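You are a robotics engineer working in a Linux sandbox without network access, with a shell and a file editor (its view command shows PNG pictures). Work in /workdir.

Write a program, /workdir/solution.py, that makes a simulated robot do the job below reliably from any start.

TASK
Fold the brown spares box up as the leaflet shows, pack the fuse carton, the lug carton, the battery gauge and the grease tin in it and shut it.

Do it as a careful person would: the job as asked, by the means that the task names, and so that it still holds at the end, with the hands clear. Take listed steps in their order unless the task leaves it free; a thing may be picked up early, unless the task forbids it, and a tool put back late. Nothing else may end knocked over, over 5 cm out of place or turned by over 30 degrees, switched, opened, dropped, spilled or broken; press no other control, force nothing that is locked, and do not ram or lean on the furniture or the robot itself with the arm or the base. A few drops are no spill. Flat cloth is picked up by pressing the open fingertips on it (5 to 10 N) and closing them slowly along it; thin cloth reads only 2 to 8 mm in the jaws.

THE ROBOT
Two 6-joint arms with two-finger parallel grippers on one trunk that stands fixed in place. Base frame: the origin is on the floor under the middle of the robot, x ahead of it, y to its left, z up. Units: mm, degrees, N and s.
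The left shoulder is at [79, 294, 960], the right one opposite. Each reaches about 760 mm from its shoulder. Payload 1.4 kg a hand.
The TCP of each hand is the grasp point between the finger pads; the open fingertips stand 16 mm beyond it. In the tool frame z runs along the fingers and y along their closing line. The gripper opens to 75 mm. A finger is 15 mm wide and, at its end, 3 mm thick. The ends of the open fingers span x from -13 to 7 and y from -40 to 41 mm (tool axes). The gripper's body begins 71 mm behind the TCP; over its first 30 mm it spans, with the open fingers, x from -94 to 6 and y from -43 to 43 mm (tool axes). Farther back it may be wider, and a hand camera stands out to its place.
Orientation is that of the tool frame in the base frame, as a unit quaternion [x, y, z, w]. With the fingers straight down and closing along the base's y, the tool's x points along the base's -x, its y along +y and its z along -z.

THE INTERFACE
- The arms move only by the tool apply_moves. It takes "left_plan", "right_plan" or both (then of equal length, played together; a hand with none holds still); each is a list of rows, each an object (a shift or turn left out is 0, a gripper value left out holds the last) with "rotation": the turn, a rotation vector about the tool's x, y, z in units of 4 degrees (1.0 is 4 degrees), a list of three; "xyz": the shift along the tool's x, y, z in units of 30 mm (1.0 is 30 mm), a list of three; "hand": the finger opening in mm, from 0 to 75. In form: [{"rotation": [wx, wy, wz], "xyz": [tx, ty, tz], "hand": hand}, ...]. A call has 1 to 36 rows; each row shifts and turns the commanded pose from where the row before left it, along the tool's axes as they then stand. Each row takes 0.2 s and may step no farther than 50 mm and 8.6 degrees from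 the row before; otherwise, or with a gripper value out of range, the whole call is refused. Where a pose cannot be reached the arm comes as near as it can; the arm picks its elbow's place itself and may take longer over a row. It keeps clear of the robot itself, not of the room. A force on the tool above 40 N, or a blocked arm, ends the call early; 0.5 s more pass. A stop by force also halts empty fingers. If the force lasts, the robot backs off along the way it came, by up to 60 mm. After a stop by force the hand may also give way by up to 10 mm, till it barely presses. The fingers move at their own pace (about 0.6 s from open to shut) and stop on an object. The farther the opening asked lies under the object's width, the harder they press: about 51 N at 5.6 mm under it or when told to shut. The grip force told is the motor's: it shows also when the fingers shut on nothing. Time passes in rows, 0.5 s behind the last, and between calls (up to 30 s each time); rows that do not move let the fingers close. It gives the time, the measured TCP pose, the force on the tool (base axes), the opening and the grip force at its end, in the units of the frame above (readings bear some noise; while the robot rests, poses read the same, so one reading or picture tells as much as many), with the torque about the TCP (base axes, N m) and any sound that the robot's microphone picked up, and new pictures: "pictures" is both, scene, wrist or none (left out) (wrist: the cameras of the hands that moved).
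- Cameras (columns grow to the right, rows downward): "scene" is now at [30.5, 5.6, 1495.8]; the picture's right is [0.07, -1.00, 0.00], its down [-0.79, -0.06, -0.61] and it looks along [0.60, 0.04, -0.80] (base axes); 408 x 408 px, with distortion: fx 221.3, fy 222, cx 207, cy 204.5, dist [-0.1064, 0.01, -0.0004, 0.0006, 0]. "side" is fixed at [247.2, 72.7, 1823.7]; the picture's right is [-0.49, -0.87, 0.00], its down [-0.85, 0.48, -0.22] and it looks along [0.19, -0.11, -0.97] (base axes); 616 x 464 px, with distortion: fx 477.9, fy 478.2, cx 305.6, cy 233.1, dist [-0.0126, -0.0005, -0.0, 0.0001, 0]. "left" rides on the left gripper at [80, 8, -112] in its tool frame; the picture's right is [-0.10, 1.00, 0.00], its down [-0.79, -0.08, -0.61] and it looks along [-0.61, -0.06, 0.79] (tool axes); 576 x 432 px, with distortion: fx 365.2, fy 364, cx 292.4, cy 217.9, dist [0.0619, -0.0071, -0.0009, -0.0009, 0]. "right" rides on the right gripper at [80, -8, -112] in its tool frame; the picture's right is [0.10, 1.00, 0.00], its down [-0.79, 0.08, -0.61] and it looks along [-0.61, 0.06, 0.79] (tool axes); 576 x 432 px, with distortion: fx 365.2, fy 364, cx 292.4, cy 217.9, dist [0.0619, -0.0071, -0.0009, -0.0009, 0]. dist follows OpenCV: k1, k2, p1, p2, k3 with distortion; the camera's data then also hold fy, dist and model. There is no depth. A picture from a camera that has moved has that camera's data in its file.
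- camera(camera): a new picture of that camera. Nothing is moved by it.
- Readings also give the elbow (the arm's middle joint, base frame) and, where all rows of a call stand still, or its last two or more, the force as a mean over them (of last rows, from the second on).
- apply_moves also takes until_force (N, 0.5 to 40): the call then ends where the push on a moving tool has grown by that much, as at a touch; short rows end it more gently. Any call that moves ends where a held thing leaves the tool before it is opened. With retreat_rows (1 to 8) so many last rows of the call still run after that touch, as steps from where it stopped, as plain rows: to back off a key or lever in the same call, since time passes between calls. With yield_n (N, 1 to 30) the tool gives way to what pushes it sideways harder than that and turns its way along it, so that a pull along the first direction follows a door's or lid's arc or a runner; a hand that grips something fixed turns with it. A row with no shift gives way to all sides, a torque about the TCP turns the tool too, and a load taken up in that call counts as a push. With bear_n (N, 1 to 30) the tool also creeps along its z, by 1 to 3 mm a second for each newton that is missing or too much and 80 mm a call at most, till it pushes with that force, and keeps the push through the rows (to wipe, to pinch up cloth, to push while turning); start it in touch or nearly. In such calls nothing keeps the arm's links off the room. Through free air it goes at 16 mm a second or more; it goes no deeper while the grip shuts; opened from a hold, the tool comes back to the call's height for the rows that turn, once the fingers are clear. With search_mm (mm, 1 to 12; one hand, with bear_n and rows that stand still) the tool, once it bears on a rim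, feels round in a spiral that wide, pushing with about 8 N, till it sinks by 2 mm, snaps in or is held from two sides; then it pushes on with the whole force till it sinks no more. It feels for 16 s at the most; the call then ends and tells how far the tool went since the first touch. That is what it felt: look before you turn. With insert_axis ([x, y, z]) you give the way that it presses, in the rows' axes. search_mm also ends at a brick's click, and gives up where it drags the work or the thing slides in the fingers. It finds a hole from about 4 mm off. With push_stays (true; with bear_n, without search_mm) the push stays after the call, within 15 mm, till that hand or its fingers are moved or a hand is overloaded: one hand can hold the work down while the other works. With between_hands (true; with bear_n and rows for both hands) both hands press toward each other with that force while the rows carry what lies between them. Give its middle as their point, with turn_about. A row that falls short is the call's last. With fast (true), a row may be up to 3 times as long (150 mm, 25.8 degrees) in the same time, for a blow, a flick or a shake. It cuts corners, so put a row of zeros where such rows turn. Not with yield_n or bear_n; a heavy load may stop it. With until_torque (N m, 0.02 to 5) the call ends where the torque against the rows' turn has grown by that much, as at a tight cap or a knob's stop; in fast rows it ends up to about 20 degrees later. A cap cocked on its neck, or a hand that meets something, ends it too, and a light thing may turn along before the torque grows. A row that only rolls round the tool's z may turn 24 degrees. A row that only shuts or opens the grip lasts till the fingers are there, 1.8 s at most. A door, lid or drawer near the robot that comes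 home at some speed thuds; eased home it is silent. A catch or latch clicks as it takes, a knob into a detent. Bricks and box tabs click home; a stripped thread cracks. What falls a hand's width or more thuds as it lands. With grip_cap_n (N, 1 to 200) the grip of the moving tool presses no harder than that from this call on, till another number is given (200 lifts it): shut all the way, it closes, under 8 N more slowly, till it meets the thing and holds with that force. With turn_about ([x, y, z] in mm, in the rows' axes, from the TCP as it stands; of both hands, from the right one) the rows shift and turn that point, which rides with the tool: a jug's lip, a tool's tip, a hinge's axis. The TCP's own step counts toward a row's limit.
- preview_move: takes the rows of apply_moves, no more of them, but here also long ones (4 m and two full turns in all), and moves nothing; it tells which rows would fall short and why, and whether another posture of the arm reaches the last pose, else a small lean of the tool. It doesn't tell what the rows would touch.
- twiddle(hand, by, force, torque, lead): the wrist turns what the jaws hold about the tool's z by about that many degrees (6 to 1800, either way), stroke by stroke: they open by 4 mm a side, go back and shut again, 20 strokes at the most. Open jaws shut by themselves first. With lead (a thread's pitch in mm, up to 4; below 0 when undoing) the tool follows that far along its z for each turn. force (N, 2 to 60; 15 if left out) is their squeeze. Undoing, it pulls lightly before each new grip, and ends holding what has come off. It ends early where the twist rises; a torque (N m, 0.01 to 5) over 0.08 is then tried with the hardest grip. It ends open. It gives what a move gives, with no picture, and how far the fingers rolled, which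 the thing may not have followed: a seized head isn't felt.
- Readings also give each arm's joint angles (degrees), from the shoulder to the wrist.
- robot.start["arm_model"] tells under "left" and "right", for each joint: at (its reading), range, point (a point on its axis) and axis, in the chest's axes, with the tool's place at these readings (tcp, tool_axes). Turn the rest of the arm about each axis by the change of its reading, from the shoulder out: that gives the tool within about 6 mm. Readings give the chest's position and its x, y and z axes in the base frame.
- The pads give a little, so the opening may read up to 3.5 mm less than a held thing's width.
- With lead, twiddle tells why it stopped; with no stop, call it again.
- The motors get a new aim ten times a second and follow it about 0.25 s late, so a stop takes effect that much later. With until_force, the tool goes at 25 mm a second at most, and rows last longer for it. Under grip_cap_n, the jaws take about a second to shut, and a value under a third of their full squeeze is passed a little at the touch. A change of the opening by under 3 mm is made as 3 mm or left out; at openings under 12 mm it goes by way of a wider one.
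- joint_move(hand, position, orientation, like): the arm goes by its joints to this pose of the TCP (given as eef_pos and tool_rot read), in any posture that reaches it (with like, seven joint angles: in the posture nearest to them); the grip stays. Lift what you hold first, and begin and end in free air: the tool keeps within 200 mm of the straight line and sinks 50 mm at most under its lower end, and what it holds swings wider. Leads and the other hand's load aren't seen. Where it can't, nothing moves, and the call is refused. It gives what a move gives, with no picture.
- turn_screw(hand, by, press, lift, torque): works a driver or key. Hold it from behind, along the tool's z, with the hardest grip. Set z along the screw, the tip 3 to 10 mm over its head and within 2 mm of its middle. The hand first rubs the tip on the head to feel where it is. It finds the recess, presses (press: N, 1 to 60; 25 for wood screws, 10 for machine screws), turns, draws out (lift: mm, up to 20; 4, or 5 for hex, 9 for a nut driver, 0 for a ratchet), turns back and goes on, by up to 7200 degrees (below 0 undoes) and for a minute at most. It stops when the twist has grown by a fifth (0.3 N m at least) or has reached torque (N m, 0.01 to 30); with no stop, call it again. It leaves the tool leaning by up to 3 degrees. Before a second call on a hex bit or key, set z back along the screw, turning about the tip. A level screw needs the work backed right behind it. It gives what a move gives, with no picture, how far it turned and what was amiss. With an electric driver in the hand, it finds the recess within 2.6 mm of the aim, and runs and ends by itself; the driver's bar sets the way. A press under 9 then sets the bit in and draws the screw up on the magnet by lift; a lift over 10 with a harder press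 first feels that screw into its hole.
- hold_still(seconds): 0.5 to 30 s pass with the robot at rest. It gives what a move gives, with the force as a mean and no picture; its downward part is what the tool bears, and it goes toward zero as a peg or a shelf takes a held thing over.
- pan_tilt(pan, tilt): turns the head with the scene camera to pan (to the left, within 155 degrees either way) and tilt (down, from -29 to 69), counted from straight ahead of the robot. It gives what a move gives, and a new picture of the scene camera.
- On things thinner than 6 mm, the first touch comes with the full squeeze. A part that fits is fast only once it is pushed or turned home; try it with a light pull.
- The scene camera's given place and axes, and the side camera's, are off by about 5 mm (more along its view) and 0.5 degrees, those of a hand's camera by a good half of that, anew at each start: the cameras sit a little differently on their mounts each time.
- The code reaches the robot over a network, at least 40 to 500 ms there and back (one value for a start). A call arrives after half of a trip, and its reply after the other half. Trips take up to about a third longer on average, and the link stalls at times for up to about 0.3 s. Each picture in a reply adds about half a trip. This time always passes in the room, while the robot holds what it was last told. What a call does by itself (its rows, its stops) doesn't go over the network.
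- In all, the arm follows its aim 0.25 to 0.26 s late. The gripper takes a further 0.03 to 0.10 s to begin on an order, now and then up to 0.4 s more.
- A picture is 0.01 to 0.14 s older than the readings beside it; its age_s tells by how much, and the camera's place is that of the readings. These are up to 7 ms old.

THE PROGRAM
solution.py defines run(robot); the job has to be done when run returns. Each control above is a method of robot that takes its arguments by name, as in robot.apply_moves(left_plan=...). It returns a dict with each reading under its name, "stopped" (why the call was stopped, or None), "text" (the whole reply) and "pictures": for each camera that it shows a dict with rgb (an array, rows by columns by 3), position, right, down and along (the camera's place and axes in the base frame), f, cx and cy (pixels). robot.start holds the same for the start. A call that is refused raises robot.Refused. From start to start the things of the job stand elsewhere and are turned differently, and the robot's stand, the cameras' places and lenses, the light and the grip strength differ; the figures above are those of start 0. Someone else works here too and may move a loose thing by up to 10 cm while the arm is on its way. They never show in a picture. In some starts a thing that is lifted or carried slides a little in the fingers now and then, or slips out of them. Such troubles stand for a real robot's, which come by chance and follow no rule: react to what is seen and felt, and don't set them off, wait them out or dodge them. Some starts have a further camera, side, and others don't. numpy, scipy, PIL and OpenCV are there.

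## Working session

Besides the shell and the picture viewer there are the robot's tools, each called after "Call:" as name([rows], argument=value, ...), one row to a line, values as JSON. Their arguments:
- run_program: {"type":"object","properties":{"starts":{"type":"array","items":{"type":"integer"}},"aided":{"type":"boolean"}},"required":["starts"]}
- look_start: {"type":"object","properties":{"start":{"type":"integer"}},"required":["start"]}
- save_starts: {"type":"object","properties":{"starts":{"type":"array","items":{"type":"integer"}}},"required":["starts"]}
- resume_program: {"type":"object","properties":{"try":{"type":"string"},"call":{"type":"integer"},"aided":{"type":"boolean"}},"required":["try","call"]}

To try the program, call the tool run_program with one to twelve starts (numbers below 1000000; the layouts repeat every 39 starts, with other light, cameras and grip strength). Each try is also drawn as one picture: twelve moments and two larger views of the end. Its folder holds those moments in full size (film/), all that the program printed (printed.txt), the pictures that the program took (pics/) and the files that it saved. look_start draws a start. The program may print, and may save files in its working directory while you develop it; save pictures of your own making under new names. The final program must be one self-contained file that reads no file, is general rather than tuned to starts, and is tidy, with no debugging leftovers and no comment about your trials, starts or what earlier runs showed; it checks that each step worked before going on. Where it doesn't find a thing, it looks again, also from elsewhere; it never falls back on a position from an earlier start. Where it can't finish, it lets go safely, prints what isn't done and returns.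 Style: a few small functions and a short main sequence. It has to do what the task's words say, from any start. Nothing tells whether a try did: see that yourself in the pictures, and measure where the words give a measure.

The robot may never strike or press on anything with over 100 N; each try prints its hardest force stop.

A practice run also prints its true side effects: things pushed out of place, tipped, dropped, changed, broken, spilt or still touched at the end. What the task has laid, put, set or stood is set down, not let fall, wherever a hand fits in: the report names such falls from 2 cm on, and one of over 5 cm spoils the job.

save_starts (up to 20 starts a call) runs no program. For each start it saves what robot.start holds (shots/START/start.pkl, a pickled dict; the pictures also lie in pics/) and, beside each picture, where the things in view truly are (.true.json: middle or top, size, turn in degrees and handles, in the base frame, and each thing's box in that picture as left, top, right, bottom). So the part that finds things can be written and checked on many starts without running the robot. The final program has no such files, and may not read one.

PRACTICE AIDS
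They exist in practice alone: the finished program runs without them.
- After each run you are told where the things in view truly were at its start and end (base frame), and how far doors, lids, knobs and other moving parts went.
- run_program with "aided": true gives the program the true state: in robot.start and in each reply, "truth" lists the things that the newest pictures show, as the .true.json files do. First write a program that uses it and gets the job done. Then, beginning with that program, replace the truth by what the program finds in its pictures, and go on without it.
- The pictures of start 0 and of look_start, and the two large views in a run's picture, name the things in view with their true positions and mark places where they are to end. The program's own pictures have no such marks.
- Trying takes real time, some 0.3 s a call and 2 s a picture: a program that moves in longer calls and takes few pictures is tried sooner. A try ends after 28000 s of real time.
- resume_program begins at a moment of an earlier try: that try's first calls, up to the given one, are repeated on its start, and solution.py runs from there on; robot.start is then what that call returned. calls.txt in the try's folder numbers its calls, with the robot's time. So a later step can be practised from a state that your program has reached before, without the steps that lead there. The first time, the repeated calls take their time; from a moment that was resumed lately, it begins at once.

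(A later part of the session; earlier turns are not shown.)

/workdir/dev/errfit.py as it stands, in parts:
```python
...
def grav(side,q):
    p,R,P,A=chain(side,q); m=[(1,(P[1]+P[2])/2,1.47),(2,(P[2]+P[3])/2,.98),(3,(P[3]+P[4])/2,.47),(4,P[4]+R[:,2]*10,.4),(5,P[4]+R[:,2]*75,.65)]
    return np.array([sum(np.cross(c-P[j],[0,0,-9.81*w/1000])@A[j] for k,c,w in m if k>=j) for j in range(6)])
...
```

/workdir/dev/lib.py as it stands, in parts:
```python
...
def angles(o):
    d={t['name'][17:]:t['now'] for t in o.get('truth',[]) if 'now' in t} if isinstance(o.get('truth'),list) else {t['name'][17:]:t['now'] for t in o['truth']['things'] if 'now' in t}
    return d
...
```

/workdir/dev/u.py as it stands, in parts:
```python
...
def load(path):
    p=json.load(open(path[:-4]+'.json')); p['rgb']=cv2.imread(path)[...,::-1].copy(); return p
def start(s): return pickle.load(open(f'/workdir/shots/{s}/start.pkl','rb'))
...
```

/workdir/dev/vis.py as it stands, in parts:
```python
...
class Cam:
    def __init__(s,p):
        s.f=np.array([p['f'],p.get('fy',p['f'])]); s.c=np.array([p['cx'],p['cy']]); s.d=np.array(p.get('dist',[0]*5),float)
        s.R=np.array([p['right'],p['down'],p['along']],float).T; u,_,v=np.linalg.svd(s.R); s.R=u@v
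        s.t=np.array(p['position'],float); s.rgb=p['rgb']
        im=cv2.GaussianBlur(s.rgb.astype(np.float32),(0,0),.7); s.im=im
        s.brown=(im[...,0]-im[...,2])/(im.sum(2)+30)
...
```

```bash
mkdir -p /workdir/src && cd /workdir/src && cat > a_geom.py <<'E'
import itertools

import cv2
import numpy as np
from scipy.optimize import least_squares
from scipy.spatial.transform import Rotation

# ---------------------------------------------------------------- geometry

TABLE = 740.0
EX, EY, EZ = np.eye(3)
DOWN = np.diag([-1.0, 1.0, -1.0])


class Trouble(Exception):
    """A step that could not be done."""


def vec(*v):
    return np.array(v, float)


def unit(v):
    return v / (np.linalg.norm(v, axis=-1, keepdims=True) + 1e-12)


def cross(a, b):
    return vec(a[1] * b[2] - a[2] * b[1], a[2] * b[0] - a[0] * b[2], a[0] * b[1] - a[1] * b[0])


def sind(a):
    return np.sin(np.radians(a))


def cosd(a):
    return np.cos(np.radians(a))


def turned(w):
    """Rotation matrix of a rotation vector in degrees."""
    return cv2.Rodrigues(np.radians(np.asarray(w, float)))[0]


def turn_of(R):
    return np.degrees(Rotation.from_matrix(R).as_rotvec())


def frame(z, x):
    z = unit(np.asarray(z, float))
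    x = unit(x - np.dot(x, z) * z)
    return np.c_[x, cross(z, x), z]


# ---------------------------------------------------------------- arm model
# Joints: yaw, shoulder, elbow, wrist pitch, wrist yaw, roll (degrees, alike for both arms).

UPPER, FORE, CRANK = 263.9, 252.2, 13.8
STIFFNESS = np.radians(vec(80, 80, 80, 10, 10, 10))
FRICTION = vec(.25, .83, .58, .43, .47, .4)


def shoulder(side):
    return vec(60, 300 if side == 'left' else -300, 960)


def chain(side, q):
    """TCP place and axes, and each joint's place and axis."""
    out, n = vec(cosd(q[0]), sind(q[0]), 0), vec(-sind(q[0]), cosd(q[0]), 0)
    upper, fore, d = (sind(a) * out + cosd(a) * EZ for a in (q[1], q[1] + q[2] - CRANK, q[1] + q[2] + q[3]))
    points = np.cumsum([shoulder(side), 20 * out, UPPER * upper, FORE * fore, 74 * d, 0 * d], axis=0)
    z, x0 = cosd(q[4]) * d + sind(q[4]) * n, cross(n, d)
    x = cosd(q[5]) * x0 + sind(q[5]) * cross(z, x0)
    R = np.array([x, cross(z, x), z]).T
    return points[4] + 166 * z + 44.5 * x, R, points, np.array([EZ, n, n, n, -x0, z])


def joints(side, p, R):
    """Joint angles for a TCP pose, and how many degrees they keep from their limits."""
    x, z = R[:, 0], R[:, 2]
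    w = p - 44.5 * x - 166 * z - shoulder(side)
    yaw = np.arctan2(w[1], w[0])
    out, n = vec(np.cos(yaw), np.sin(yaw), 0), vec(-np.sin(yaw), np.cos(yaw), 0)
    d = unit(z - (z @ n) * n)
    r, h = (w - 74 * d) @ out - 20, w[2] - 74 * d[2]
    span = np.hypot(r, h)
    elbow = np.arccos(np.clip((span ** 2 - UPPER ** 2 - FORE ** 2) / (2 * UPPER * FORE), -1, 1))
    lift = np.arctan2(r, h) - np.arctan2(FORE * np.sin(elbow), UPPER + FORE * np.cos(elbow))
    pitch, x0 = np.arctan2(d @ out, d[2]) % (2 * np.pi), cross(n, d)
    q = np.degrees([yaw, lift, elbow, pitch - lift - elbow, np.arcsin(np.clip(z @ n, -1, 1)),
                    np.arctan2(x @ cross(z, x0), x @ x0)]) + vec(0, 0, CRANK, -CRANK, 0, 0)
    return q, min(88 - abs(q[3]), 88 - abs(q[4]), 118 - abs(q[5]), 172 - q[2], (512 - span) / 2,
                  118 - q[1], 110 - abs(q[0]))


def load_torque(side, q, force, point):
    """Joint torques (N m) with which the arm exerts a force at a point."""
    _, _, points, axes = chain(side, q)
    return np.cross(axes, point - points) @ force / 1000


def weight_torque(side, q):
    _, R, P, axes = chain(side, q)
    centres = np.array([P[0], (P[1] + P[2]) / 2, (P[2] + P[3]) / 2, (P[3] + P[4]) / 2,
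                        P[4] + 10 * R[:, 2], P[4] + 75 * R[:, 2]])
    mass = np.triu(np.tile(vec(0, 1.47, .98, .47, .4, .65), (6, 1)))
    arm = mass @ centres - mass.sum(1)[:, None] * P
    return -9.81e-3 * (arm[:, 1] * axes[:, 0] - arm[:, 0] * axes[:, 1])


def finger_balls():
    """One finger as balls (x, y outward from its pad, z, radius) in the tool frame."""
    balls = []
    for z, x0, x1, thick in ((13, -2, 3, 3), (0, -10, 3, 5), (-15, -19, 2, 8), (-32, -32, 0, 13),
                             (-48, -52, -2, 18), (-64, -84, -4, 22)):
        for x in np.linspace(x0, x1, max(2, int((x1 - x0) / 12) + 1)):
            r = thick * (1 - .6 * (x1 - x) / (x1 - x0 + 20)) / 2
            balls.append((x, r, z, r + 1))
    return np.array(balls)


FINGER = finger_balls()
PALM = np.array([(x, y, -82, 15) for x in (-82, -57, -32, -7) for y in (-32, 0, 32)]
                + [(-44.5, 0, z, 31) for z in (-110, -135, -160)]
                + [(80, 0, -112, 22), (50, 0, -114, 9), (25, 0, -115, 9), (0, 0, -116, 9), (-85, 0, -112, 20)])


def arm_balls(side, q, opening):
    """The fingers, then the palm, wrist and forearm, as balls (x, y, z, radius)."""
    p, R, P, axes = chain(side, q)
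    finger = FINGER + vec(0, opening / 2, 0, 0)
    hand = np.vstack([finger, finger * vec(1, -1, 1, 1), PALM])
    hand[:, :3] = p + hand[:, :3] @ R.T
    d, m = (P[4] - P[3]) / 74, axes[4]
    rest = [(*P[4], 33), (*(P[4] + 40 * m), 33), (*(P[4] + 55 * m), 32), (*(P[3] + 35 * m + 25 * d), 28)]
    rest += [(*(P[3] + (P[2] - P[3]) * t), 38) for t in (0, .2, .4, .6, .8, 1)]
    return np.vstack([hand, rest])


def gap(a, b):
    return (np.linalg.norm(a[:, None, :3] - b[None, :, :3], axis=2) - a[:, None, 3] - b[None, :, 3]).min()


def trunk_gap(balls):
    ahead, over = np.maximum(balls[:, 0] - 160, 0), np.maximum(abs(balls[:, 2] - 875) - 25, 0)
    return (np.hypot(ahead, over) - balls[:, 3]).min()
E
cat > b_arm.py <<'E'
# ---------------------------------------------------------------- arm control

TIP = vec(2, 0, 16)
FLEX = vec(0, .05, .2, .25, .25, .25)
PARK = {'left': vec(300, 430, 960), 'right': vec(300, -430, 960)}


class Step:
    """A true tool pose with its opening, and the forces (point, vector) that the tool is to exert there."""

    def __init__(self, p, R, opening, pushes=()):
        self.p, self.R, self.opening, self.pushes = np.asarray(p, float), R, opening, list(pushes)

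    def but(self, shift=(0, 0, 0), opening=None, pushes=None):
        return Step(self.p + shift, self.R, self.opening if opening is None else opening,
                    [(at + shift, f) for at, f in self.pushes] if pushes is None else pushes)

    def tip(self, finger=0):
        return self.p + self.R @ (TIP + finger * self.opening / 2 * EY)


def with_tip(point, R, opening, finger=0, force=None):
    """The step that brings one finger's end (-1 or 1 along the tool's y, 0 for the middle) to a point."""
    p = point - R @ (TIP + finger * opening / 2 * EY)
    return Step(p, R, opening, [] if force is None else [(point, force)])


class Arm:
    """One arm, driven in true poses: its joint offsets, give and friction are allowed for."""

    def __init__(self, robot, side):
        self.robot, self.side = robot, side
        self.offset, self.flex, self.mount = np.zeros(6), FLEX.copy(), np.zeros(6)
        self.droop, self.trim, self.slack = np.zeros(6), np.zeros(6), np.zeros(6)
        self.read(robot.start)
        self.rebase()

    def read(self, reply):
        self.p = np.array(reply[self.side + '_eef_pos'])
        self.R = Rotation.from_quat(reply[self.side + '_tool_rot']).as_matrix()
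        self.width = reply[self.side + '_gripper_width']
        self.force = np.array(reply[self.side + '_force'])
        self.q = joints(self.side, self.p, self.R)[0]

    def rebase(self):
        """Carry on from the measured pose, as the robot does after a stop."""
        self.sent, self.aim, self.wish = (self.p, self.R), self.q.copy(), self.q.copy()
        self.torque = np.zeros(6)
        self.step = self.pose()

    def true_joints(self, q, torque=0):
        return q + self.offset + self.flex * (weight_torque(self.side, q) - torque)

    def pose(self):
        return Step(*chain(self.side, self.true_joints(self.q, self.torque))[:2], self.width)

    def balls(self, step=None):
        step = step or self.step
        return arm_balls(self.side, joints(self.side, step.p, step.R)[0], step.opening)

    def margin(self, step):
        return joints(self.side, *chain(self.side, self.motor_joints(step)[0])[:2])[1] \
            if joints(self.side, step.p, step.R)[1] > -8 else -8

    def motor_joints(self, step):
        q = joints(self.side, step.p, step.R)[0]
        torque = sum((load_torque(self.side, q, f, at) for at, f in step.pushes), np.zeros(6))
        return 2 * q - self.true_joints(q, torque), torque

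    def rows(self, q, torque, opening):
        """Rows that take the command to where the motors come to read q."""
        aim = q + torque / STIFFNESS + self.trim
        self.slack = np.clip(self.slack + (aim - self.aim) / .1, -1, 1)
        self.aim, self.wish, self.torque = aim, q, torque
        p, R = chain(self.side, aim + FRICTION * self.slack - self.droop)[:2]
        p0, R0 = self.sent
        self.sent, w = (p, R), turn_of(R0.T @ R)
        n = int(max(np.linalg.norm(p - p0) / 48, np.linalg.norm(w) / 8.4)) + 1
        return [dict(xyz=((R0 @ turned(w * i / n)).T @ (p - p0) / n / 30).tolist(), rotation=(w / n / 4).tolist(),
                     hand=float(np.clip(opening, 0, 75))) for i in range(n)]

    def plan(self, steps, pace):
        """Rows along straight lines through the steps; pace is in mm a row."""
        rows = []
        for step in steps:
            a, w = self.step, turn_of(step.R @ self.step.R.T)
            t0, t1 = self.torque, self.motor_joints(step)[1]
            far = max(np.linalg.norm(step.tip() - a.tip()), 4.5 * np.linalg.norm(w), abs(t1 - t0).max() * 3)
            n = int(far / pace) + 1
            for s in np.arange(1, n + 1) / n:
                at = with_tip(a.tip() + s * (step.tip() - a.tip()), turned(s * w) @ a.R, 0)
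                torque = t0 + s * (t1 - t0)
                q = self.motor_joints(at)[0] + self.flex * torque
                rows += self.rows(q, torque, a.opening + s * (step.opening - a.opening))
            self.step = step
        return rows

    def go(self, *steps, pace=12, **options):
        return play({self: steps}, pace, **options)

    def settle(self):
        """In free air, take out what the joints still lack."""
        for _ in range(4):
            if np.linalg.norm(self.pose().tip() - self.step.tip()) < .8 and abs(self.wish - self.q).max() < .35:
                break
            lack = self.wish - self.q
            self.trim += np.where(abs(lack) > .04, .8 * lack, 0)
            self.go(self.step)


def send(plans, **options):
    """Play rows for one or both arms; True if they ran to their end."""
    robot, count = next(iter(plans)).robot, max(map(len, plans.values()))
    for i in range(0, count, 36):
        n = min(36, count - i)
        rows = {a.side + '_plan': (r[i:i + n] + [dict(xyz=[0, 0, 0])] * n)[:n] for a, r in plans.items()}
        reply = robot.apply_moves(pictures='none', **rows, **options)
        ended = reply['stopped'] or 'out of reach' in reply['text']
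        for arm in plans:
            arm.read(reply)
            arm.reply = reply
            if ended:
                arm.rebase()
        if ended:
            return False
    return True


def play(paths, pace=12, **options):
    return send({arm: arm.plan(steps, pace) for arm, steps in paths.items()}, **options)


def joint_line(arm, a, b):
    """Steps from a to b along a straight line in the joint angles."""
    qa, qb = (joints(arm.side, s.p, s.R)[0] for s in (a, b))
    n = int(abs((qb - qa) * vec(1, 1, 1, .5, .5, .4)).max() / 3) + 1
    return [Step(*chain(arm.side, qa + (qb - qa) * i / n)[:2], a.opening + (b.opening - a.opening) * i / n)
            for i in range(1, n + 1)]
E
cd /workdir/dev && cat > build.py <<'E'
import glob,sys
# build.py [driver]  -> solution.py
parts=[open(f).read().strip('\n') for f in sorted(glob.glob('/workdir/src/[a-y]_*.py'))]
parts.append(open(sys.argv[1] if len(sys.argv)>1 else '/workdir/src/z_main.py').read().strip('\n'))
open('/workdir/solution.py','w').write('\n\n\n'.join(parts)+'\n')
E
cat > S.py <<'E'
import glob as _g,sys,pickle
for _f in sorted(_g.glob('/workdir/src/[a-y]_*.py')): exec(compile(open(_f).read(),_f,'exec'))
np.set_printoptions(suppress=True,linewidth=200,precision=1)
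E
python3 - <<'E'
from S import *
import kin,errfit,time
q=vec(10,40,90,30,20,-50)
for side in ('left','right'):
    p,R,P,A=chain(side,q); p2,R2,P2,A2=kin.chain(side,q); print(abs(p-p2).max(),abs(R-R2).max(),abs(A-A2).max(),joints(side,p,R)); print(weight_torque(side,q)*10,errfit.grav(side,q)*10)
    print(abs(arm_balls(side,q,40)[-10:]-kin.arm_balls(side,p,R,40)[-10:]).max())
t=time.time()
for i in range(1000): joints(side,p,R)
print(time.time()-t); t=time.time()
for i in range(1000): arm_balls(side,q,30)
print(time.time()-t)
E
```

```text
0.0 0.0 0.0 (array([ 10.,  40.,  90.,  30.,  20., -50.]), np.float64(52.89933823525857))
[ -0.   103.31  49.47   4.85  -1.66  -0.  ] [  0.   103.31  49.47   4.85  -1.66  -0.  ]
2.0
0.0 0.0 0.0 (array([ 10.,  40.,  90.,  30.,  20., -50.]), np.float64(52.89933823525857))
[ -0.   103.31  49.47   4.85  -1.66   0.  ] [  0.   103.31  49.47   4.85  -1.66  -0.  ]
2.0
0.042671918869018555
0.0909278392791748
```

```bash
cd /workdir/src && python3 - <<'E'
s=open('b_arm.py').read()
s=s.replace("""        self.sent, w = (p, R), turn_of(R0.T @ R)
""","""        self.sent, w = (p, R), turn_of(R0.T @ R)
        if abs(opening - self.told) >= 3.05:
            self.told = float(np.clip(opening, 0, 75))
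""").replace("hand=float(np.clip(opening, 0, 75))) for","hand=self.told) for").replace("""        self.read(robot.start)
        self.rebase()
""","""        self.read(robot.start)
        self.rebase()
        self.told = self.width
""")
open('b_arm.py','w').write(s)
E
cat > c_box.py <<'E'
# ---------------------------------------------------------------- the box
# Box frame: origin on the table under the middle of the base, lid toward +y, front wall toward -y.

HALF = 1.5


def make_panels():
    """name: (parent, hinge point, hinge axis, outline when flat, the outline's cut edges)"""
    def both(*pts):
        return list(pts) + [(-x, y) for x, y in pts[::-1]]
    panels = {
        'base': (None, (0, 0), (1, 0), both((96.5, -76.5), (96.5, 76.5)), []),
        'front': ('base', (0, -76.5), (-1, 0), both((96.5, -124.7), (96.5, -76.5)), [0, 2]),
        'top': ('front', (0, -124.7), (-1, 0), both((92.9, -131.4), (92.9, -124.7)), [0, 2]),
        'inner': ('top', (0, -131.4), (-1, 0), both((90, -178), (92.8, -131.4)), [0, 2, 3]),
        'back': ('base', (0, 76.5), (1, 0), both((96, 76.5), (96, 124.6)), [0, 2]),
        'lid': ('back', (0, 124.6), (1, 0), both((92, 124.6), (92, 267.6)), []),
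        'flap': ('lid', (0, 267.6), (1, 0), both((86, 267.6), (75, 307)), [0, 1, 2])}
    for s in (1, -1):
        for name, parent, hinge, axis, outline, cut in (
                ('side', 'base', (96.5, 0), (0, -s), [(96.5, -73.3), (144.5, -73.3), (144.5, 73.3), (96.5, 73.3)], [1]),
                ('front ear', ('side', s), (120, -73.3), (-1, 0),
                 [(99.5, -133.5), (132, -133.5), (142.5, -115), (142.5, -73.3), (99.5, -73.3)], [0, 1, 2, 4]),
                ('back ear', ('side', s), (120, 73.3), (1, 0),
                 [(99.5, 73.3), (142.5, 73.3), (142.5, 109), (132, 127.5), (99.5, 127.5)], [1, 2, 3, 4]),
                ('wing', 'lid', (92, 200), (0, -s),
                 [(92, 130.5), (103.5, 135.5), (115, 146), (124.3, 160.8), (131, 176), (131, 246), (92, 260)],
                 [0, 1, 2, 3, 4, 5])):
            panels[name, s] = (parent, (s * hinge[0], hinge[1]), axis, [(s * x, y) for x, y in outline], cut)
    return {name: (parent, vec(*hinge, HALF), vec(*axis, 0), np.array([(x, y, HALF) for x, y in outline]), cut)
            for name, (parent, hinge, axis, outline, cut) in panels.items()}


PANELS = make_panels()
NAMES = list(PANELS)


def make_edges(step=4):
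    """Points along the cut edges: panel number, place and outward direction."""
    found = []
    for k, (name, (_, _, _, outline, cut)) in enumerate(PANELS.items()):
        for i in cut:
            a, b = outline[i], outline[(i + 1) % len(outline)]
            length, d = np.linalg.norm(b - a), unit(b - a)
            out = cross(d, EZ) * np.sign(cross(d, EZ) @ (a - outline.mean(0)))
            n = max(1, int((length - 3) / step))
            for p in a + d * (1.5 + (np.arange(n)[:, None] + .5) / n * (length - 3)):
                tab = abs(abs(p[0]) - 52.5) if name == 'inner' and i == 3 else 99
                if not 15.5 < tab < 19.5:
                    found.append((k, *(p + out * 2.7 * (tab < 16)), *out))
    for s in (1, -1):
        for x in np.arange(37, 70, step):
            found += [(0, s * x, -73.5, HALF, 0, 1, 0), (0, s * x, -68.5, HALF, 0, -1, 0)]
        found += [(0, s * 34, -71, HALF, s, 0, 0), (0, s * 72, -71, HALF, -s, 0, 0)]
    found = np.array(found)
    return found[:, 0].astype(int), found[:, 1:4], found[:, 4:]


EDGE_PANEL, EDGE_AT, EDGE_OUT = make_edges()


class Box:
    """Where the box lies and how far each crease is folded (degrees)."""

    def __init__(self, x, y, yaw, angles=None):
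        self.x, self.y, self.yaw = x, y, yaw
        self.t, self.R = vec(x, y, TABLE), turned(yaw * EZ)
        self.angles = dict(angles or {})

    def at(self, x, y, z=0):
        return self.t + self.R @ vec(x, y, z)

    def way(self, x, y, z=0):
        return self.R @ vec(x, y, z)

    def frames(self):
        """For each panel, the turn and shift that take its flat coordinates into the base frame."""
        found = {None: (self.R, self.t)}
        for name, (parent, hinge, axis, _, _) in PANELS.items():
            Q, (R, t) = turned(axis * self.angles.get(name, 0)), found[parent]
            found[name] = (R @ Q, t + R @ (hinge - Q @ hinge))
        del found[None]
        return found

    def edges(self):
        R, t = (np.array(a)[EDGE_PANEL] for a in zip(*self.frames().values()))
        return np.einsum('nij,nj->ni', R, EDGE_AT) + t, np.einsum('nij,nj->ni', R, EDGE_OUT), R[:, :, 2]
E
cat > d_see.py <<'E'
# ---------------------------------------------------------------- pictures

SEEN_TIP = vec(5.7, 2, 16)


def sample(image, uv):
    """The image at these pixel places; not a number outside it."""
    flat = uv.astype(np.float32).reshape(-1, uv.shape[-2], 2)
    parts = [cv2.remap(image, u[..., 0], u[..., 1], cv2.INTER_LINEAR, borderMode=cv2.BORDER_CONSTANT,
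                       borderValue=(np.nan,) * 4) for u in np.array_split(flat, len(flat) // 30000 + 1)]
    return np.concatenate(parts).reshape(uv.shape[:-1] + image.shape[2:])


class View:
    """A picture with its lens and its camera's pose (R, t) in the base frame."""

    def __init__(self, picture):
        self.f = vec(picture['f'], picture.get('fy', picture['f']))
        self.c = vec(picture['cx'], picture['cy'])
        self.dist = vec(*picture.get('dist', [0] * 5))
        u, _, v = np.linalg.svd(np.array([picture['right'], picture['down'], picture['along']], float).T)
        self.R, self.t = u @ v, vec(*picture['position'])
        self.rgb = cv2.GaussianBlur(picture['rgb'].astype(np.float32), (0, 0), .7)
        self.brown = (self.rgb[..., 0] - self.rgb[..., 2]) / (self.rgb.sum(2) + 30)

    def lens(self, Y):
        z = np.maximum(Y[..., 2], 1)
        x, y = Y[..., 0] / z, Y[..., 1] / z
        r2 = np.minimum(x * x + y * y, 2.5)
        k1, k2, p1, p2, k3 = self.dist
        g = 1 + r2 * (k1 + r2 * (k2 + r2 * k3))
        return np.stack([x * g + 2 * p1 * x * y + p2 * (r2 + 2 * x * x),
                         y * g + p1 * (r2 + 2 * y * y) + 2 * p2 * x * y], -1) * self.f + self.c

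    def pixels(self, X):
        return self.lens((X - self.t) @ self.R)

    def rays(self, uv):
        K = np.array([[self.f[0], 0, self.c[0]], [0, self.f[1], self.c[1]], [0, 0, 1]])
        n = cv2.undistortPointsIter(np.array(uv, float).reshape(-1, 1, 2), K, self.dist, None, None, (3, 30, 1e-9))
        return np.c_[n[:, 0], np.ones(len(n))] @ self.R.T

    def on_level(self, uv, z):
        rays = self.rays(uv)
        return self.t + rays * ((z - self.t[2]) / rays[:, 2:])


class HandView(View):
    """A new picture of an arm's own camera, with the fingers masked."""

    def __init__(self, arm):
        reply = arm.robot.camera(camera=arm.side)
        super().__init__(reply['pictures'][arm.side])
        arm.read(reply)
        self.arm, self.q, self.torque, self.width = arm, arm.q, arm.torque, arm.width
        self.given = arm.R.T @ self.R, arm.R.T @ (self.t - arm.p)
        self.place()
        R, t = self.mounted()
        hand = np.zeros(self.brown.shape, np.uint8)
        finger = np.array([(8, -2, 18), (8, 5, 18), (-12, -2, 18), (-12, 5, 18), (8, -2, -70), (8, 30, -70),
                           (-90, -2, -70), (-90, 15, -70)]) + vec(0, self.width / 2, 0)
        for part in (finger, finger * vec(1, -1, 1), np.array(list(itertools.product((8, -94), (-70, 70), (-66, -90))))):
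            cv2.fillConvexPoly(hand, cv2.convexHull(self.lens((part - t) @ R).astype(np.int32)), 1)
        self.brown[cv2.dilate(hand, np.ones((9, 9), np.uint8)) > 0] = np.nan

    def mounted(self):
        return turned(self.arm.mount[3:]) @ self.given[0], self.given[1] + self.arm.mount[:3]

    def modelled(self):
        p, R = chain(self.arm.side, self.arm.true_joints(self.q, self.torque))[:2]
        Q, t = self.mounted()
        return R @ Q, p + R @ t

    def place(self):
        self.R, self.t = self.modelled()

    def tip_pixels(self):
        R, t = self.mounted()
        tip = SEEN_TIP + vec(0, self.width / 2, 0)
        return self.lens((np.array([tip, tip * vec(1, -1, 1)]) - t) @ R)


def rough_match(view, box, span=30, turn=8, step=3):
    """Shift and turn a view over the table until the flat blank's outline fits; gives the score."""
    xs, ys = np.arange(-220, 220, 1.5), np.arange(-260, 390, 1.5)
    grid = box.t + np.stack([*np.meshgrid(xs, ys), np.full((len(ys), len(xs)), 2.)], -1) @ box.R.T
    top = sample(view.brown, view.pixels(grid))
    top[(grid - view.t) @ view.R[:, 2] < 20] = np.nan
    top = cv2.GaussianBlur(np.nan_to_num(np.clip(top / .06, -1, 1)).astype(np.float32), (0, 0), 1)
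    P, out, eye = EDGE_AT[EDGE_PANEL > 0][::2, :2], EDGE_OUT[EDGE_PANEL > 0][::2, :2], (view.t - box.t) @ box.R
    d = np.arange(-span, span + .1, step)
    shifts, tried = np.stack(np.meshgrid(d, d), -1).reshape(-1, 1, 2), []
    for a in np.arange(-turn, turn + .1, 1.5):
        Q = turned(a * EZ)[:2, :2]
        inner, outer = (sample(top, ((P + k * out - eye[:2]) @ Q.T + eye[:2] + shifts - (xs[0], ys[0])) / 1.5)
                        for k in (-3, 3))
        score = np.nansum(np.minimum(inner, -outer).clip(-.5, 1) - .5 * (-inner).clip(0, 1), 1)
        score -= .03 * np.hypot(*shifts[:, 0].T) + .1 * abs(a)
        tried.append((score.max(), a, *shifts[score.argmax(), 0]))
    score, a, dx, dy = max(tried)
    view.R, view.t = turned(-a * EZ) @ view.R, view.t - turned(-a * EZ) @ box.way(dx, dy)
    return score


def outline_matches(view, box, reach):
    """Points of the card's cut edges, the pixels where the picture shows them, and the normals there."""
    P, out, normal = box.edges()
    eye = view.t - P
    P = P - normal * (HALF * np.sign((eye * normal).sum(1) * (eye * out).sum(1)))[:, None]
    uv = view.pixels(P)
    n = unit((view.pixels(P + .5 * np.cross(out, normal)) - uv)[:, ::-1] * (1, -1))
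    n *= np.sign(((view.pixels(P + .5 * out) - uv) * n).sum(1))[:, None]
    s = np.arange(-reach - 3, reach + 3.1)
    line = sample(view.brown, uv[:, None] + s[None, :, None] * n[:, None])
    inner, outer, s = (line[:, :-6] + line[:, 1:-5]) / 2, (line[:, 6:] + line[:, 5:-1]) / 2, s[3:-3]
    drop = np.nan_to_num(np.where((inner > .04) & (outer < .02), line[:, 2:-4] - line[:, 4:-2], 0))
    k, i = (drop * (1 - .3 * (s / reach) ** 2)).argmax(1), np.arange(len(P))
    good = (drop[i, k] > .04) & (k > 0) & (k < len(s) - 1) & (-eye @ view.R[:, 2] > 30)
    k = k.clip(1, len(s) - 2)
    a, b, c = drop[i, k - 1], drop[i, k], drop[i, k + 1]
    off = s[k] + np.clip((a - c) / (2 * (a - 2 * b + c) - 1e-9), -1, 1)
    return P[good], (uv + off[:, None] * n)[good], n[good]


def fine_match(view, box, loose=(15, 5), reaches=(14, 10, 6, 4, 3, 3)):
    """Move a view until the card's outline fits; gives the number of fitting points and the fit's information."""
    R0, t0, prior = view.R, view.t, np.diag(np.repeat(vec(*loose), 3) ** -2)
    for reach in reaches:
        P, seen, n = outline_matches(view, box, reach)

        def misfit(x):
            return ((view.lens((P - view.t - x[:3]) @ (turned(x[3:]) @ view.R)) - seen) * n).sum(1)
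        for _ in range(3):
            r = misfit(np.zeros(6))
            J = np.array([(misfit(e / 100) - r) * 100 for e in np.eye(6)]).T
            w = .25 / (1 + (4 * r / reach) ** 2)
            H = J.T @ (J * w[:, None]) + prior
            x = -np.linalg.solve(H, J.T @ (w * r) + prior @ np.r_[view.t - t0, turn_of(view.R @ R0.T)])
            view.R, view.t = turned(x[3:]) @ view.R, view.t + x[:3]
    return (abs(r) < 1.2).sum(), H


def fingertips(views):
    """Where the two open fingers end in a hand's pictures, or None."""
    image, found = np.percentile([v.rgb.max(2) for v in views], 70, axis=0).astype(np.float32), []
    for u, v in views[0].tip_pixels().astype(int) - 30:
        patch = cv2.resize(image[v:v + 60, u:u + 60], None, fx=4, fy=4, interpolation=cv2.INTER_CUBIC)
        dark = patch < (np.percentile(patch, 2) + np.median(patch[:40])) / 2
        _, labels = cv2.connectedComponents(dark.astype(np.uint8))
        low = labels[-1][labels[-1] > 0]
        ys, xs = np.nonzero(labels == np.bincount(low).argmax()) if len(low) else ([0], [0])
        end = xs[ys < min(ys) + 12] if min(ys) > 4 else [0]
        if not 8 < np.ptp(end) < 44:
            return None
        found.append((u + (end.mean() + .5) / 4 - .5, v + ys.min() / 4 - .5))
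    return np.array(found)
E
cat > e_cal.py <<'E'
# ---------------------------------------------------------------- calibration on the flat blank

def viewpoints(arm, box, count):
    """Varied poses from which the hand's camera sees much of the blank's outline."""
    rng, P, found = np.random.default_rng(0), box.edges()[0], []
    for _ in range(6000):
        lean = turned(rng.uniform(0, 360) * EZ) @ vec(rng.uniform(0, .9), 0, -1)
        R = frame(lean, turned(rng.uniform(0, 360) * EZ) @ EX)
        step = Step(box.at(*rng.uniform((-170, -210, 80), (170, 330, 160))), R, 75)
        q, margin = joints(arm.side, step.p, R)
        Y = (P - step.p - R @ vec(80, 0, -112)) @ R @ np.array([[0, -.79, -.61], [1, 0, 0], [0, -.61, .79]])
        seen = (abs(Y[:, 0]) < .72 * Y[:, 2]) & (abs(Y[:, 1] + .3 * Y[:, 2]) < .25 * Y[:, 2]) & (Y[:, 2] < 380)
        if margin > 9 and seen.sum() > 70 and np.linalg.eigvalsh(np.cov(P[seen, :2].T))[0] > 400:
            balls = arm_balls(arm.side, q, 75)
            if trunk_gap(balls) > 35 and (balls[:, 2] - balls[:, 3]).min() > TABLE + 55 \
                    and (balls[:, 0] + balls[:, 3]).max() < box.x + 170:
                found.append((q * vec(2, 2, 2, 1, 1, .6), step, seen.sum()))
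    if not found:
        raise Trouble('the blank is out of reach')
    chosen = [max(found, key=lambda c: c[2])]
    while len(chosen) < min(count, len(found)):
        chosen.append(max(found, key=lambda c: min(np.linalg.norm(c[0] - d[0]) for d in chosen) + c[2] / 10))
    route = [chosen.pop(0)]
    while chosen:
        route.append(chosen.pop(int(np.argmin([np.linalg.norm(c[0] - route[-1][0]) for c in chosen]))))
    return [c[1] for c in route]


def sighting(view, box, rough):
    """A view's pose relative to the flat blank with its weight matrix, or None if too little fits."""
    view.place()
    if rough:
        rough_match(view, box)
    count, H = fine_match(view, box)
    if count < 50:
        return None
    to_box = np.kron(np.eye(2), box.R.T)
    spread = to_box @ np.linalg.inv(H) @ to_box.T + np.diag(np.repeat((.6, .15), 3) ** 2)
    return view, box.R.T @ view.R, box.R.T @ (view.t - box.t), np.linalg.cholesky(np.linalg.inv(spread)).T


def adjust(arms, box, sightings, tips):
    """Fit the arms' joint offsets, give and camera mounts, and the blank's place, to the sightings."""
    spread = np.r_[1, 1, 1, 3, 3, 3, 0, .04, .08, .15, .15, 0, 3, 3, 3, .4, .4, .4]

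    def misfit(x):
        for arm, part in zip(arms, x[3:].reshape(len(arms), -1) * spread):
            arm.offset, arm.flex, arm.mount = part[:6], FLEX + part[6:12], part[12:]
        b, r = Box(box.x + 10 * x[0], box.y + 10 * x[1], box.yaw + 2 * x[2]), [x]
        for view, R, t, W in sightings:
            Q, p = view.modelled()
            r.append(W @ np.r_[b.R.T @ (p - b.t) - t, turn_of(b.R.T @ Q @ R.T)])
        r += [(view.tip_pixels() - seen).ravel() / 1.2 for view, seen in tips]
        return np.concatenate(r)
    x = least_squares(misfit, np.zeros(3 + 18 * len(arms)), loss='soft_l1', f_scale=2, max_nfev=15).x
    misfit(x)
    return Box(box.x + 10 * x[0], box.y + 10 * x[1], box.yaw + 2 * x[2])


def calibrate(arms, box):
    views, tips = [], []
    for arm in arms:
        own, seen, lags = [], [], []
        for step in viewpoints(arm, box, 10):
            arm.go(*joint_line(arm, arm.step, step), pace=30)
            own.append(HandView(arm))
            lags.append(arm.q - arm.wish + arm.droop)
            arm.droop = np.mean(lags, axis=0)
            seen += filter(None, [sighting(own[-1], box, rough=True)])
            adjust([arm], box, seen, [])
        arm.go(*joint_line(arm, arm.step, Step(PARK[arm.side], DOWN, 75)), pace=30)
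        views += own
        ends = fingertips(own)
        tips += [] if ends is None else [(own[0], ends)]
    for rough in (True, False):
        sightings = list(filter(None, (sighting(view, box, rough) for view in views)))
        box = adjust(arms, box, sightings, tips)
    return box, sightings, tips
E
cd ../dev && cat > common.py <<'E'
import pickle,os,time
np.set_printoptions(suppress=True,linewidth=200,precision=1)
SHORT={'inner wall':'iw','wall top':'wt','front wall':'fw','right front ear':'rfe','left front ear':'lfe','right back ear':'rbe','left back ear':'lbe','right side':'rs','left side':'ls','back wall':'bw','lid':'lid','lid flap':'flap','right lid wing':'rw','left lid wing':'lw'}
KEY={'iw':'inner','wt':'top','fw':'front','rfe':('front ear',1),'lfe':('front ear',-1),'rbe':('back ear',1),'lbe':('back ear',-1),'rs':('side',1),'ls':('side',-1),'bw':'back','lid':'lid','flap':'flap','rw':('wing',1),'lw':('wing',-1)}
def things(o):
    t=o.get('truth'); t=t if isinstance(t,list) else t['things']
    return {x['name'].replace('brown spares box','').strip():x for x in t}
LAST={}
def show(robot,tag='',cam=None):
    o=robot.camera(camera=cam or ('side' if 'side' in robot.start['pictures'] or LAST.get('side') else 'scene')); T=things(o); LAST.update(T)
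    print('  ##',tag,(T['']['centre'],T['']['yaw'],T['']['tilt']) if '' in T else None,' '.join(f"{v}={T[k]['now']:.0f}" for k,v in SHORT.items() if k in T and abs(T[k]['now'])>.5))
    return true_box()
def true_box():
    T=LAST; return Box(*T['']['centre'][:2],T['']['yaw'],{KEY[v]:T[k]['now'] for k,v in SHORT.items() if k in T})
def extra(o):
    return ' | '.join(l for l in o['text'].split('\n') if not l.startswith(('time','left_','right_','chest','head')))[:150]
def say(arm,box,tag=''):
    s=arm.pose(); print(tag,arm.side[0],'tip',(s.tip()-box.t)@box.R,'err',(s.tip()-arm.step.tip())@box.R,turn_of(s.R@arm.step.R.T)@box.R,'F',arm.force@box.R,'w %.1f/%.1f'%(arm.width,arm.told),'g',arm.reply[arm.side+'_gripper_force'],extra(arm.reply))
def setup(robot,fresh=False):
    arms=[Arm(robot,s) for s in ('left','right')]
    play({a:joint_line(a,a.step,Step(PARK[a.side],DOWN,75)) for a in arms},30)
    box=show(robot,'start'); f='/workdir/dev/cal/%s.pkl'%os.getcwd().split('start')[-1]
    if fresh or not os.path.exists(f):
        t0=time.time(); b,sightings,tips=calibrate(arms,box)
        print('cal',b.x-box.x,b.y-box.y,b.yaw-box.yaw,len(sightings),len(tips),time.time()-t0)
        for a in arms:
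            E=[]
            for v,R,t,W in sightings:
                if v.arm is a:
                    Q,p=v.modelled(); Qm,tm=v.mounted(); tip=(TIP-tm)@Qm
                    E.append(np.r_[b.R.T@(p+Q@tip-b.t)-(t+R@tip),turn_of(b.R.T@Q@R.T)])
            print(a.side,'off',a.offset,'flex',a.flex*10,'mount',a.mount,'droop',a.droop*10,'res',np.std(E,0),[ (v.tip_pixels()-s).ravel() for v,s in tips if v.arm is a])
        pickle.dump(((b.x,b.y,b.yaw),[(a.offset,a.flex,a.mount,a.droop) for a in arms]),open(f,'wb'))
    b,c=pickle.load(open(f,'rb'))
    for a,k in zip(arms,c): a.offset,a.flex,a.mount,a.droop=k; a.step=a.pose()
    return arms,Box(*b)
def run(robot):
    try: trial(robot)
    except Exception:
        import traceback; traceback.print_exc(file=__import__('sys').stdout)
    print('\n'*2500)
E
mkdir -p cal && cat > build.py <<'E'
import glob,sys
parts=[open(f).read().strip('\n') for f in sorted(glob.glob('/workdir/src/[a-y]_*.py'))]
parts+=[open(f).read().strip('\n') for f in (['/workdir/dev/common.py',sys.argv[1]] if len(sys.argv)>1 else ['/workdir/src/z_main.py'])]
open('/workdir/solution.py','w').write('\n\n\n'.join(parts)+'\n')
E
cat > t1.py <<'E'
def trial(robot):
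    arms,box=setup(robot,True)
    for a in arms:
        for step in viewpoints(a,box,4):
            a.trim*=0
            a.go(*joint_line(a,a.step,step),pace=30); say(a,box,'moved'); a.settle(); say(a,box,'  settled')
        a.go(*joint_line(a,a.step,Step(PARK[a.side],DOWN,75)),pace=30)
E
python3 build.py t1.py; cat p
```

```text
#!/bin/bash
grep -v '^$' $(ls -d /workdir/runs/* | tail -1)/printed.txt | cut -c1-${1:-170}
```

Call:
run_program(starts=[1], aided=true)

```text
start 1: the program ran to its end; ended at 11 s after 4 calls; force stops 0; side effects: none; picture: runs/011_start1/film.png
truly, at the start (base frame, mm): brown spares box middle [319.0, 90.0, 741.0], turned 176.0 degrees; fuse carton middle [310.0, 347.0, 749.0], turned -131.0 degrees; brown spares box inside top [319.0, 88.0, 743.0], turned 176.0 degrees; lug carton middle [359.0, 444.0, 750.0], turned -39.0 degrees; battery gauge middle [385.0, -407.0, 750.0], turned -174.0 degrees; grease tin middle [508.0, -290.0, 749.0], turned -113.0 degrees; brown spares box lid middle [305.0, -106.0, 741.0], turned to 0.0 degrees (shut 90.0, open 0.0); brown spares box lid flap middle [298.0, -196.0, 741.0], turned to 0.0 degrees (shut 90.0, open 0.0); brown spares box left lid wing middle [414.0, -117.0, 741.0], turned to 0.0 degrees (shut 90.0, open 0.0); brown spares box back wall middle [311.0, -10.0, 741.0], turned to -0.0 degrees (shut 90.0, open 0.0); brown spares box right lid wing middle [194.0, -101.0, 741.0], turned to 0.0 degrees (shut 90.0, open 0.0); brown spares box front wall middle [326.0, 191.0, 741.0], turned to -0.0 degrees (shut 90.0, open 0.0); brown spares box wall top middle [328.0, 218.0, 741.0], turned to -0.0 degrees (shut 90.0, open 0.0); brown spares box right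 front ear middle [206.0, 201.0, 741.0], turned to -0.0 degrees (shut 90.0, open 0.0); brown spares box inner wall middle [330.0, 245.0, 741.0], turned to 0.0 degrees (shut 90.0, open 0.0); brown spares box left back ear middle [432.0, -18.0, 741.0], turned to 0.0 degrees (shut 90.0, open 0.0)
truly, at the end (base frame, mm): brown spares box middle [319.0, 90.0, 741.0], turned 176.0 degrees; fuse carton middle [310.0, 347.0, 749.0], turned -131.0 degrees; brown spares box inside top [319.0, 88.0, 743.0], turned 176.0 degrees; lug carton middle [359.0, 444.0, 750.0], turned -39.0 degrees; battery gauge middle [385.0, -407.0, 750.0], turned -174.0 degrees; grease tin middle [508.0, -290.0, 749.0], turned -113.0 degrees; brown spares box inner wall middle [330.0, 245.0, 741.0], turned to 0.0 degrees (shut 90.0, open 0.0); brown spares box wall top middle [328.0, 218.0, 741.0], turned to -0.0 degrees (shut 90.0, open 0.0); brown spares box front wall middle [326.0, 191.0, 741.0], turned to -0.0 degrees (shut 90.0, open 0.0); brown spares box right front ear middle [206.0, 201.0, 741.0], turned to -0.0 degrees (shut 90.0, open 0.0); brown spares box left front ear middle [446.0, 184.0, 741.0], turned to -0.0 degrees (shut 90.0, open 0.0); brown spares box right side middle [198.0, 99.0, 741.0], turned to 0.0 degrees (shut 90.0, open 0.0); brown spares box left side middle [439.0, 81.0, 741.0], turned to 0.0 degrees (shut 90.0, open 0.0); brown spares box lid flap middle [298.0, -196.0, 741.0], turned to 0.0 degrees (shut 90.0, open 0.0); brown spares box back wall middle [311.0, -10.0, 741.0], turned to -0.0 degrees (shut 90.0, open 0.0); brown spares box right back ear middle [191.0, -1.0, 741.0], turned to 0.0 degrees (shut 90.0, open 0.0)
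truly, parts that move: brown spares box lid turns from 90 (shut) to 0 (open) degrees: 0 at the start, 0 to 0 on the way, 0 at the end; brown spares box lid flap turns from 90 (shut) to 0 (open) degrees: 0 at the start, 0 to 0 on the way, 0 at the end; brown spares box left lid wing turns from 90 (shut) to 0 (open) degrees: 0 at the start, 0 to 0 on the way, 0 at the end; brown spares box back wall turns from 90 (shut) to 0 (open) degrees: -0 at the start, -0 to -0 on the way, -0 at the end; brown spares box right lid wing turns from 90 (shut) to 0 (open) degrees: 0 at the start, 0 to 0 on the way, 0 at the end; brown spares box front wall turns from 90 (shut) to 0 (open) degrees: -0 at the start, -0 to -0 on the way, -0 at the end; brown spares box wall top turns from 90 (shut) to 0 (open) degrees: -0 at the start, -0 to -0 on the way, -0 at the end; brown spares box right front ear turns from 90 (shut) to 0 (open) degrees: -0 at the start, -0 to -0 on the way, -0 at the end
```

```bash
/workdir/dev/p
```

```text
  ## start ([319.0, 90.0, 741.0], 176.0, 0) 
Traceback (most recent call last):
  File "solution.py", line 655, in run
    try: trial(robot)
         ~~~~~^^^^^^^
  File "solution.py", line 662, in trial
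    arms,box=setup(robot,True)
             ~~~~~^^^^^^^^^^^^
  File "solution.py", line 641, in setup
    t0=time.time(); b,sightings,tips=calibrate(arms,box)
                                     ~~~~~~~~~^^^^^^^^^^
  File "solution.py", line 603, in calibrate
    own.append(HandView(arm))
               ~~~~~~~~^^^^^
  File "solution.py", line 433, in __init__
    arm.read(reply)
    ~~~~~~~~^^^^^^^
  File "solution.py", line 187, in read
    self.p = np.array(reply[self.side + '_eef_pos'])
                      ~~~~~^^^^^^^^^^^^^^^^^^^^^^^^
KeyError: 'left_eef_pos'
```

```bash
cd /workdir/src && python3 - <<'E'
s=open('d_see.py').read()
s=s.replace("""        reply = arm.robot.camera(camera=arm.side)
        super().__init__(reply['pictures'][arm.side])
        arm.read(reply)
        self.arm, self.q, self.torque, self.width = arm, arm.q, arm.torque, arm.width
        self.given = arm.R.T @ self.R, arm.R.T @ (self.t - arm.p)
""","""        super().__init__(arm.robot.camera(camera=arm.side)['pictures'][arm.side])
        R = self.R @ arm.camera[0].T
        self.q = joints(arm.side, self.t - R @ arm.camera[1], R)[0]
        self.arm, self.torque, self.width = arm, arm.torque, arm.width
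""").replace("self.given[0], self.given[1]","self.arm.camera[0], self.arm.camera[1]")
open('d_see.py','w').write(s)
s=open('b_arm.py').read()
s=s.replace("""        self.told = self.width
""","""        self.told = self.width
        view = View(robot.start['pictures'][side])
        self.camera = self.R.T @ view.R, self.R.T @ (view.t - self.p)
""")
open('b_arm.py','w').write(s)
E
cd ../dev; python3 build.py t1.py
```

```text
(no output)
```

Call:
run_program(starts=[1], aided=true)

```text
start 1: the program ran to its end; ended at 227 s after 82 calls; force stops 0; side effects: none; picture: runs/012_start1/film.png
truly, at the start (base frame, mm): brown spares box middle [319.0, 90.0, 741.0], turned 176.0 degrees; fuse carton middle [310.0, 347.0, 749.0], turned -131.0 degrees; brown spares box inside top [319.0, 88.0, 743.0], turned 176.0 degrees; lug carton middle [359.0, 444.0, 750.0], turned -39.0 degrees; battery gauge middle [385.0, -407.0, 750.0], turned -174.0 degrees; grease tin middle [508.0, -290.0, 749.0], turned -113.0 degrees; brown spares box lid middle [305.0, -106.0, 741.0], turned to 0.0 degrees (shut 90.0, open 0.0); brown spares box lid flap middle [298.0, -196.0, 741.0], turned to 0.0 degrees (shut 90.0, open 0.0); brown spares box left lid wing middle [414.0, -117.0, 741.0], turned to 0.0 degrees (shut 90.0, open 0.0); brown spares box back wall middle [311.0, -10.0, 741.0], turned to -0.0 degrees (shut 90.0, open 0.0); brown spares box right lid wing middle [194.0, -101.0, 741.0], turned to 0.0 degrees (shut 90.0, open 0.0); brown spares box front wall middle [326.0, 191.0, 741.0], turned to -0.0 degrees (shut 90.0, open 0.0); brown spares box wall top middle [328.0, 218.0, 741.0], turned to -0.0 degrees (shut 90.0, open 0.0); brown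 spares box right front ear middle [206.0, 201.0, 741.0], turned to -0.0 degrees (shut 90.0, open 0.0); brown spares box inner wall middle [330.0, 245.0, 741.0], turned to 0.0 degrees (shut 90.0, open 0.0); brown spares box left back ear middle [432.0, -18.0, 741.0], turned to 0.0 degrees (shut 90.0, open 0.0)
truly, at the end (base frame, mm): brown spares box middle [319.0, 90.0, 741.0], turned 176.0 degrees; fuse carton middle [310.0, 347.0, 749.0], turned -131.0 degrees; brown spares box inside top [319.0, 88.0, 743.0], turned 176.0 degrees; lug carton middle [359.0, 444.0, 750.0], turned -39.0 degrees; battery gauge middle [385.0, -407.0, 750.0], turned -174.0 degrees; grease tin middle [508.0, -290.0, 749.0], turned -113.0 degrees; brown spares box inner wall middle [330.0, 245.0, 741.0], turned to 0.0 degrees (shut 90.0, open 0.0); brown spares box wall top middle [328.0, 218.0, 741.0], turned to -0.0 degrees (shut 90.0, open 0.0); brown spares box lid flap middle [298.0, -196.0, 741.0], turned to 0.0 degrees (shut 90.0, open 0.0); brown spares box right front ear middle [206.0, 201.0, 741.0], turned to -0.0 degrees (shut 90.0, open 0.0); brown spares box front wall middle [326.0, 191.0, 741.0], turned to -0.0 degrees (shut 90.0, open 0.0); brown spares box left front ear middle [446.0, 184.0, 741.0], turned to -0.0 degrees (shut 90.0, open 0.0); brown spares box lid middle [305.0, -106.0, 741.0], turned to 0.0 degrees (shut 90.0, open 0.0); brown spares box left lid wing middle [414.0, -117.0, 741.0], turned to 0.0 degrees (shut 90.0, open 0.0); brown spares box right lid wing middle [194.0, -101.0, 741.0], turned to 0.0 degrees (shut 90.0, open 0.0); brown spares box right side middle [198.0, 99.0, 741.0], turned to 0.0 degrees (shut 90.0, open 0.0)
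truly, parts that move: brown spares box lid turns from 90 (shut) to 0 (open) degrees: 0 at the start, 0 to 0 on the way, 0 at the end; brown spares box lid flap turns from 90 (shut) to 0 (open) degrees: 0 at the start, 0 to 0 on the way, 0 at the end; brown spares box left lid wing turns from 90 (shut) to 0 (open) degrees: 0 at the start, 0 to 0 on the way, 0 at the end; brown spares box back wall turns from 90 (shut) to 0 (open) degrees: -0 at the start, -0 to -0 on the way, -0 at the end; brown spares box right lid wing turns from 90 (shut) to 0 (open) degrees: 0 at the start, 0 to 0 on the way, 0 at the end; brown spares box front wall turns from 90 (shut) to 0 (open) degrees: -0 at the start, -0 to -0 on the way, -0 at the end; brown spares box wall top turns from 90 (shut) to 0 (open) degrees: -0 at the start, -0 to -0 on the way, -0 at the end; brown spares box right front ear turns from 90 (shut) to 0 (open) degrees: -0 at the start, -0 to -0 on the way, -0 at the end
```

```bash
/workdir/dev/p 260
```

```text
  ## start ([319.0, 90.0, 741.0], 176.0, 0) 
cal 9.874043798389778 -7.981348349545684 -1.9052080265881841 19 2 55.74083614349365
left off [-1.6 -0.9 -0.3 -4.4  0.4 -2.4] flex [0.  0.6 1.8 3.8 3.4 2.5] mount [ 1.   0.   3.9 -0.5 -0.4 -0.1] droop [ 1.1 -1.5  1.9 -0.2 -0.6 -0.1] res [1.  1.6 1.3 0.6 0.3 0.3] [array([-0.1, -1.4, -0.7, -1.5])]
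right off [-2.6 -0.5 -0.3 -0.2  1.5  0.3] flex [0.  0.6 2.2 2.8 2.9 2.5] mount [ 1.5  1.1 -3.2 -0.4 -0.2 -0. ] droop [ 0.7 -0.2  0.7 -1.5 -0.3  3. ] res [2.  0.8 1.  0.5 0.4 0.3] [array([ 1. , -0.5, -0.3,  0.1])]
moved l tip [  16.6 -199.8  123.6] err [-0.3 -1.3  1.7] [-0.2  0.3  0.1] F [-2.4 -1.2  0.4] w 75.0/75.0 g 0.0 left joints allow a turn about the tool's z of: [0.0, -240.0]
  settled l tip [  14.9 -198.6  124.1] err [-1.9 -0.1  2.2] [-0.2  0.7  0.2] F [ 0.  -0.3 -1.5] w 75.0/75.0 g 0.0 left joints allow a turn about the tool's z of: [10.0, -240.0]
moved l tip [ -17.  -152.5  145.1] err [-0.  -1.7 -1.5] [-0.1 -0.1  0.1] F [ 1.5  0.6 -0.7] w 75.0/75.0 g 0.1 left joints allow a turn about the tool's z of: [180.0, -60.0]
  settled l tip [ -17.2 -150.8  146.4] err [-0.3 -0.  -0.2] [ 0.1 -0.2 -0.1] F [ 0.6 -0.3 -0.8] w 75.0/75.0 g 0.0 left joints allow a turn about the tool's z of: [180.0, -60.0]
moved l tip [ 88.4 159.4 124.9] err [ 0.9 -0.2  0.5] [-0.1 -0.2  0.1] F [-1.   0.6 -1.1] w 75.0/75.0 g 0.1 left joints allow a turn about the tool's z of: [200.0, -40.0]
  settled l tip [ 87.5 161.1 126.5] err [-0.1  1.5  2.1] [ 0.5  0.2 -0.1] F [-2.4  1.3 -1.6] w 75.0/75.0 g 0.1 left joints allow a turn about the tool's z of: [200.0, -40.0]
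moved l tip [ 75.4 251.4 125.6] err [ 1.6 -0.7 -0.6] [-0.1 -0.2 -0.1] F [ 2.8 -2.9 -0.4] w 75.0/75.0 g 0.2 left joints allow a turn about the tool's z of: [40.0, -20.0]
  settled l tip [ 74.3 252.5 126.6] err [0.5 0.4 0.4] [ 0.1 -0.1 -0. ] F [-2.3  3.4  0.3] w 75.0/75.0 g 0.1 left joints allow a turn about the tool's z of: [40.0, -20.0]
moved r tip [-28.2  -2.9 133.2] err [-0.5 -0.7 -0.2] [-0.3  0.1  0.2] F [ 5.5  6.3 -1.4] w 75.0/75.0 g 0.2 right joints allow a turn about the tool's z of: [180.0, -60.0]
  settled r tip [-27.6  -2.5 133.2] err [ 0.1 -0.2 -0.2] [-0.1 -0.1  0.1] F [-3.4 -4.1  1.2] w 75.0/75.0 g 0.1 right joints allow a turn about the tool's z of: [180.0, -60.0]
moved r tip [-64.2 203.9 127.8] err [-0.1 -1.4  0.2] [-0.3 -0.1  0.1] F [-1.7 -2.6 -0.1] w 75.0/75.0 g 0.1 right joints allow a turn about the tool's z of: [230.0, -10.0]
  settled r tip [-63.9 205.3 128.4] err [ 0.1 -0.1  0.7] [0.2 0.1 0.2] F [-1.5  0.   0.5] w 75.0/75.0 g 0.1 right joints allow a turn about the tool's z of: [230.0, -10.0]
moved r tip [ 15.1 231.3 123. ] err [-0.2 -1.   0.3] [0.3 0.4 0.1] F [-2.   0.1 -0.8] w 75.0/75.0 g 0.1 right joints allow a turn about the tool's z of: [20.0, -220.0]
  settled r tip [ 14.3 232.4 124.7] err [-1.1  0.1  2. ] [-0.3  0.2 -0.2] F [-1.3 -0.9 -1.9] w 75.0/75.0 g 0.1 right joints allow a turn about the tool's z of: [30.0, -220.0]
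moved r tip [-74.5 282.9 102.4] err [ 0.5 -0.8  0.2] [-0.3 -0.2 -0. ] F [ 4.9 -0.8 -0.8] w 75.0/75.0 g 0.0 right joints allow a turn about the tool's z of: [20.0, -220.0]
  settled r tip [-74.8 283.7 101.9] err [ 0.2  0.1 -0.4] [ 0.1 -0.2 -0.1] F [-3.4  0.7 -0.6] w 75.0/75.0 g 0.0 right joints allow a turn about the tool's z of: [20.0, -220.0]
```

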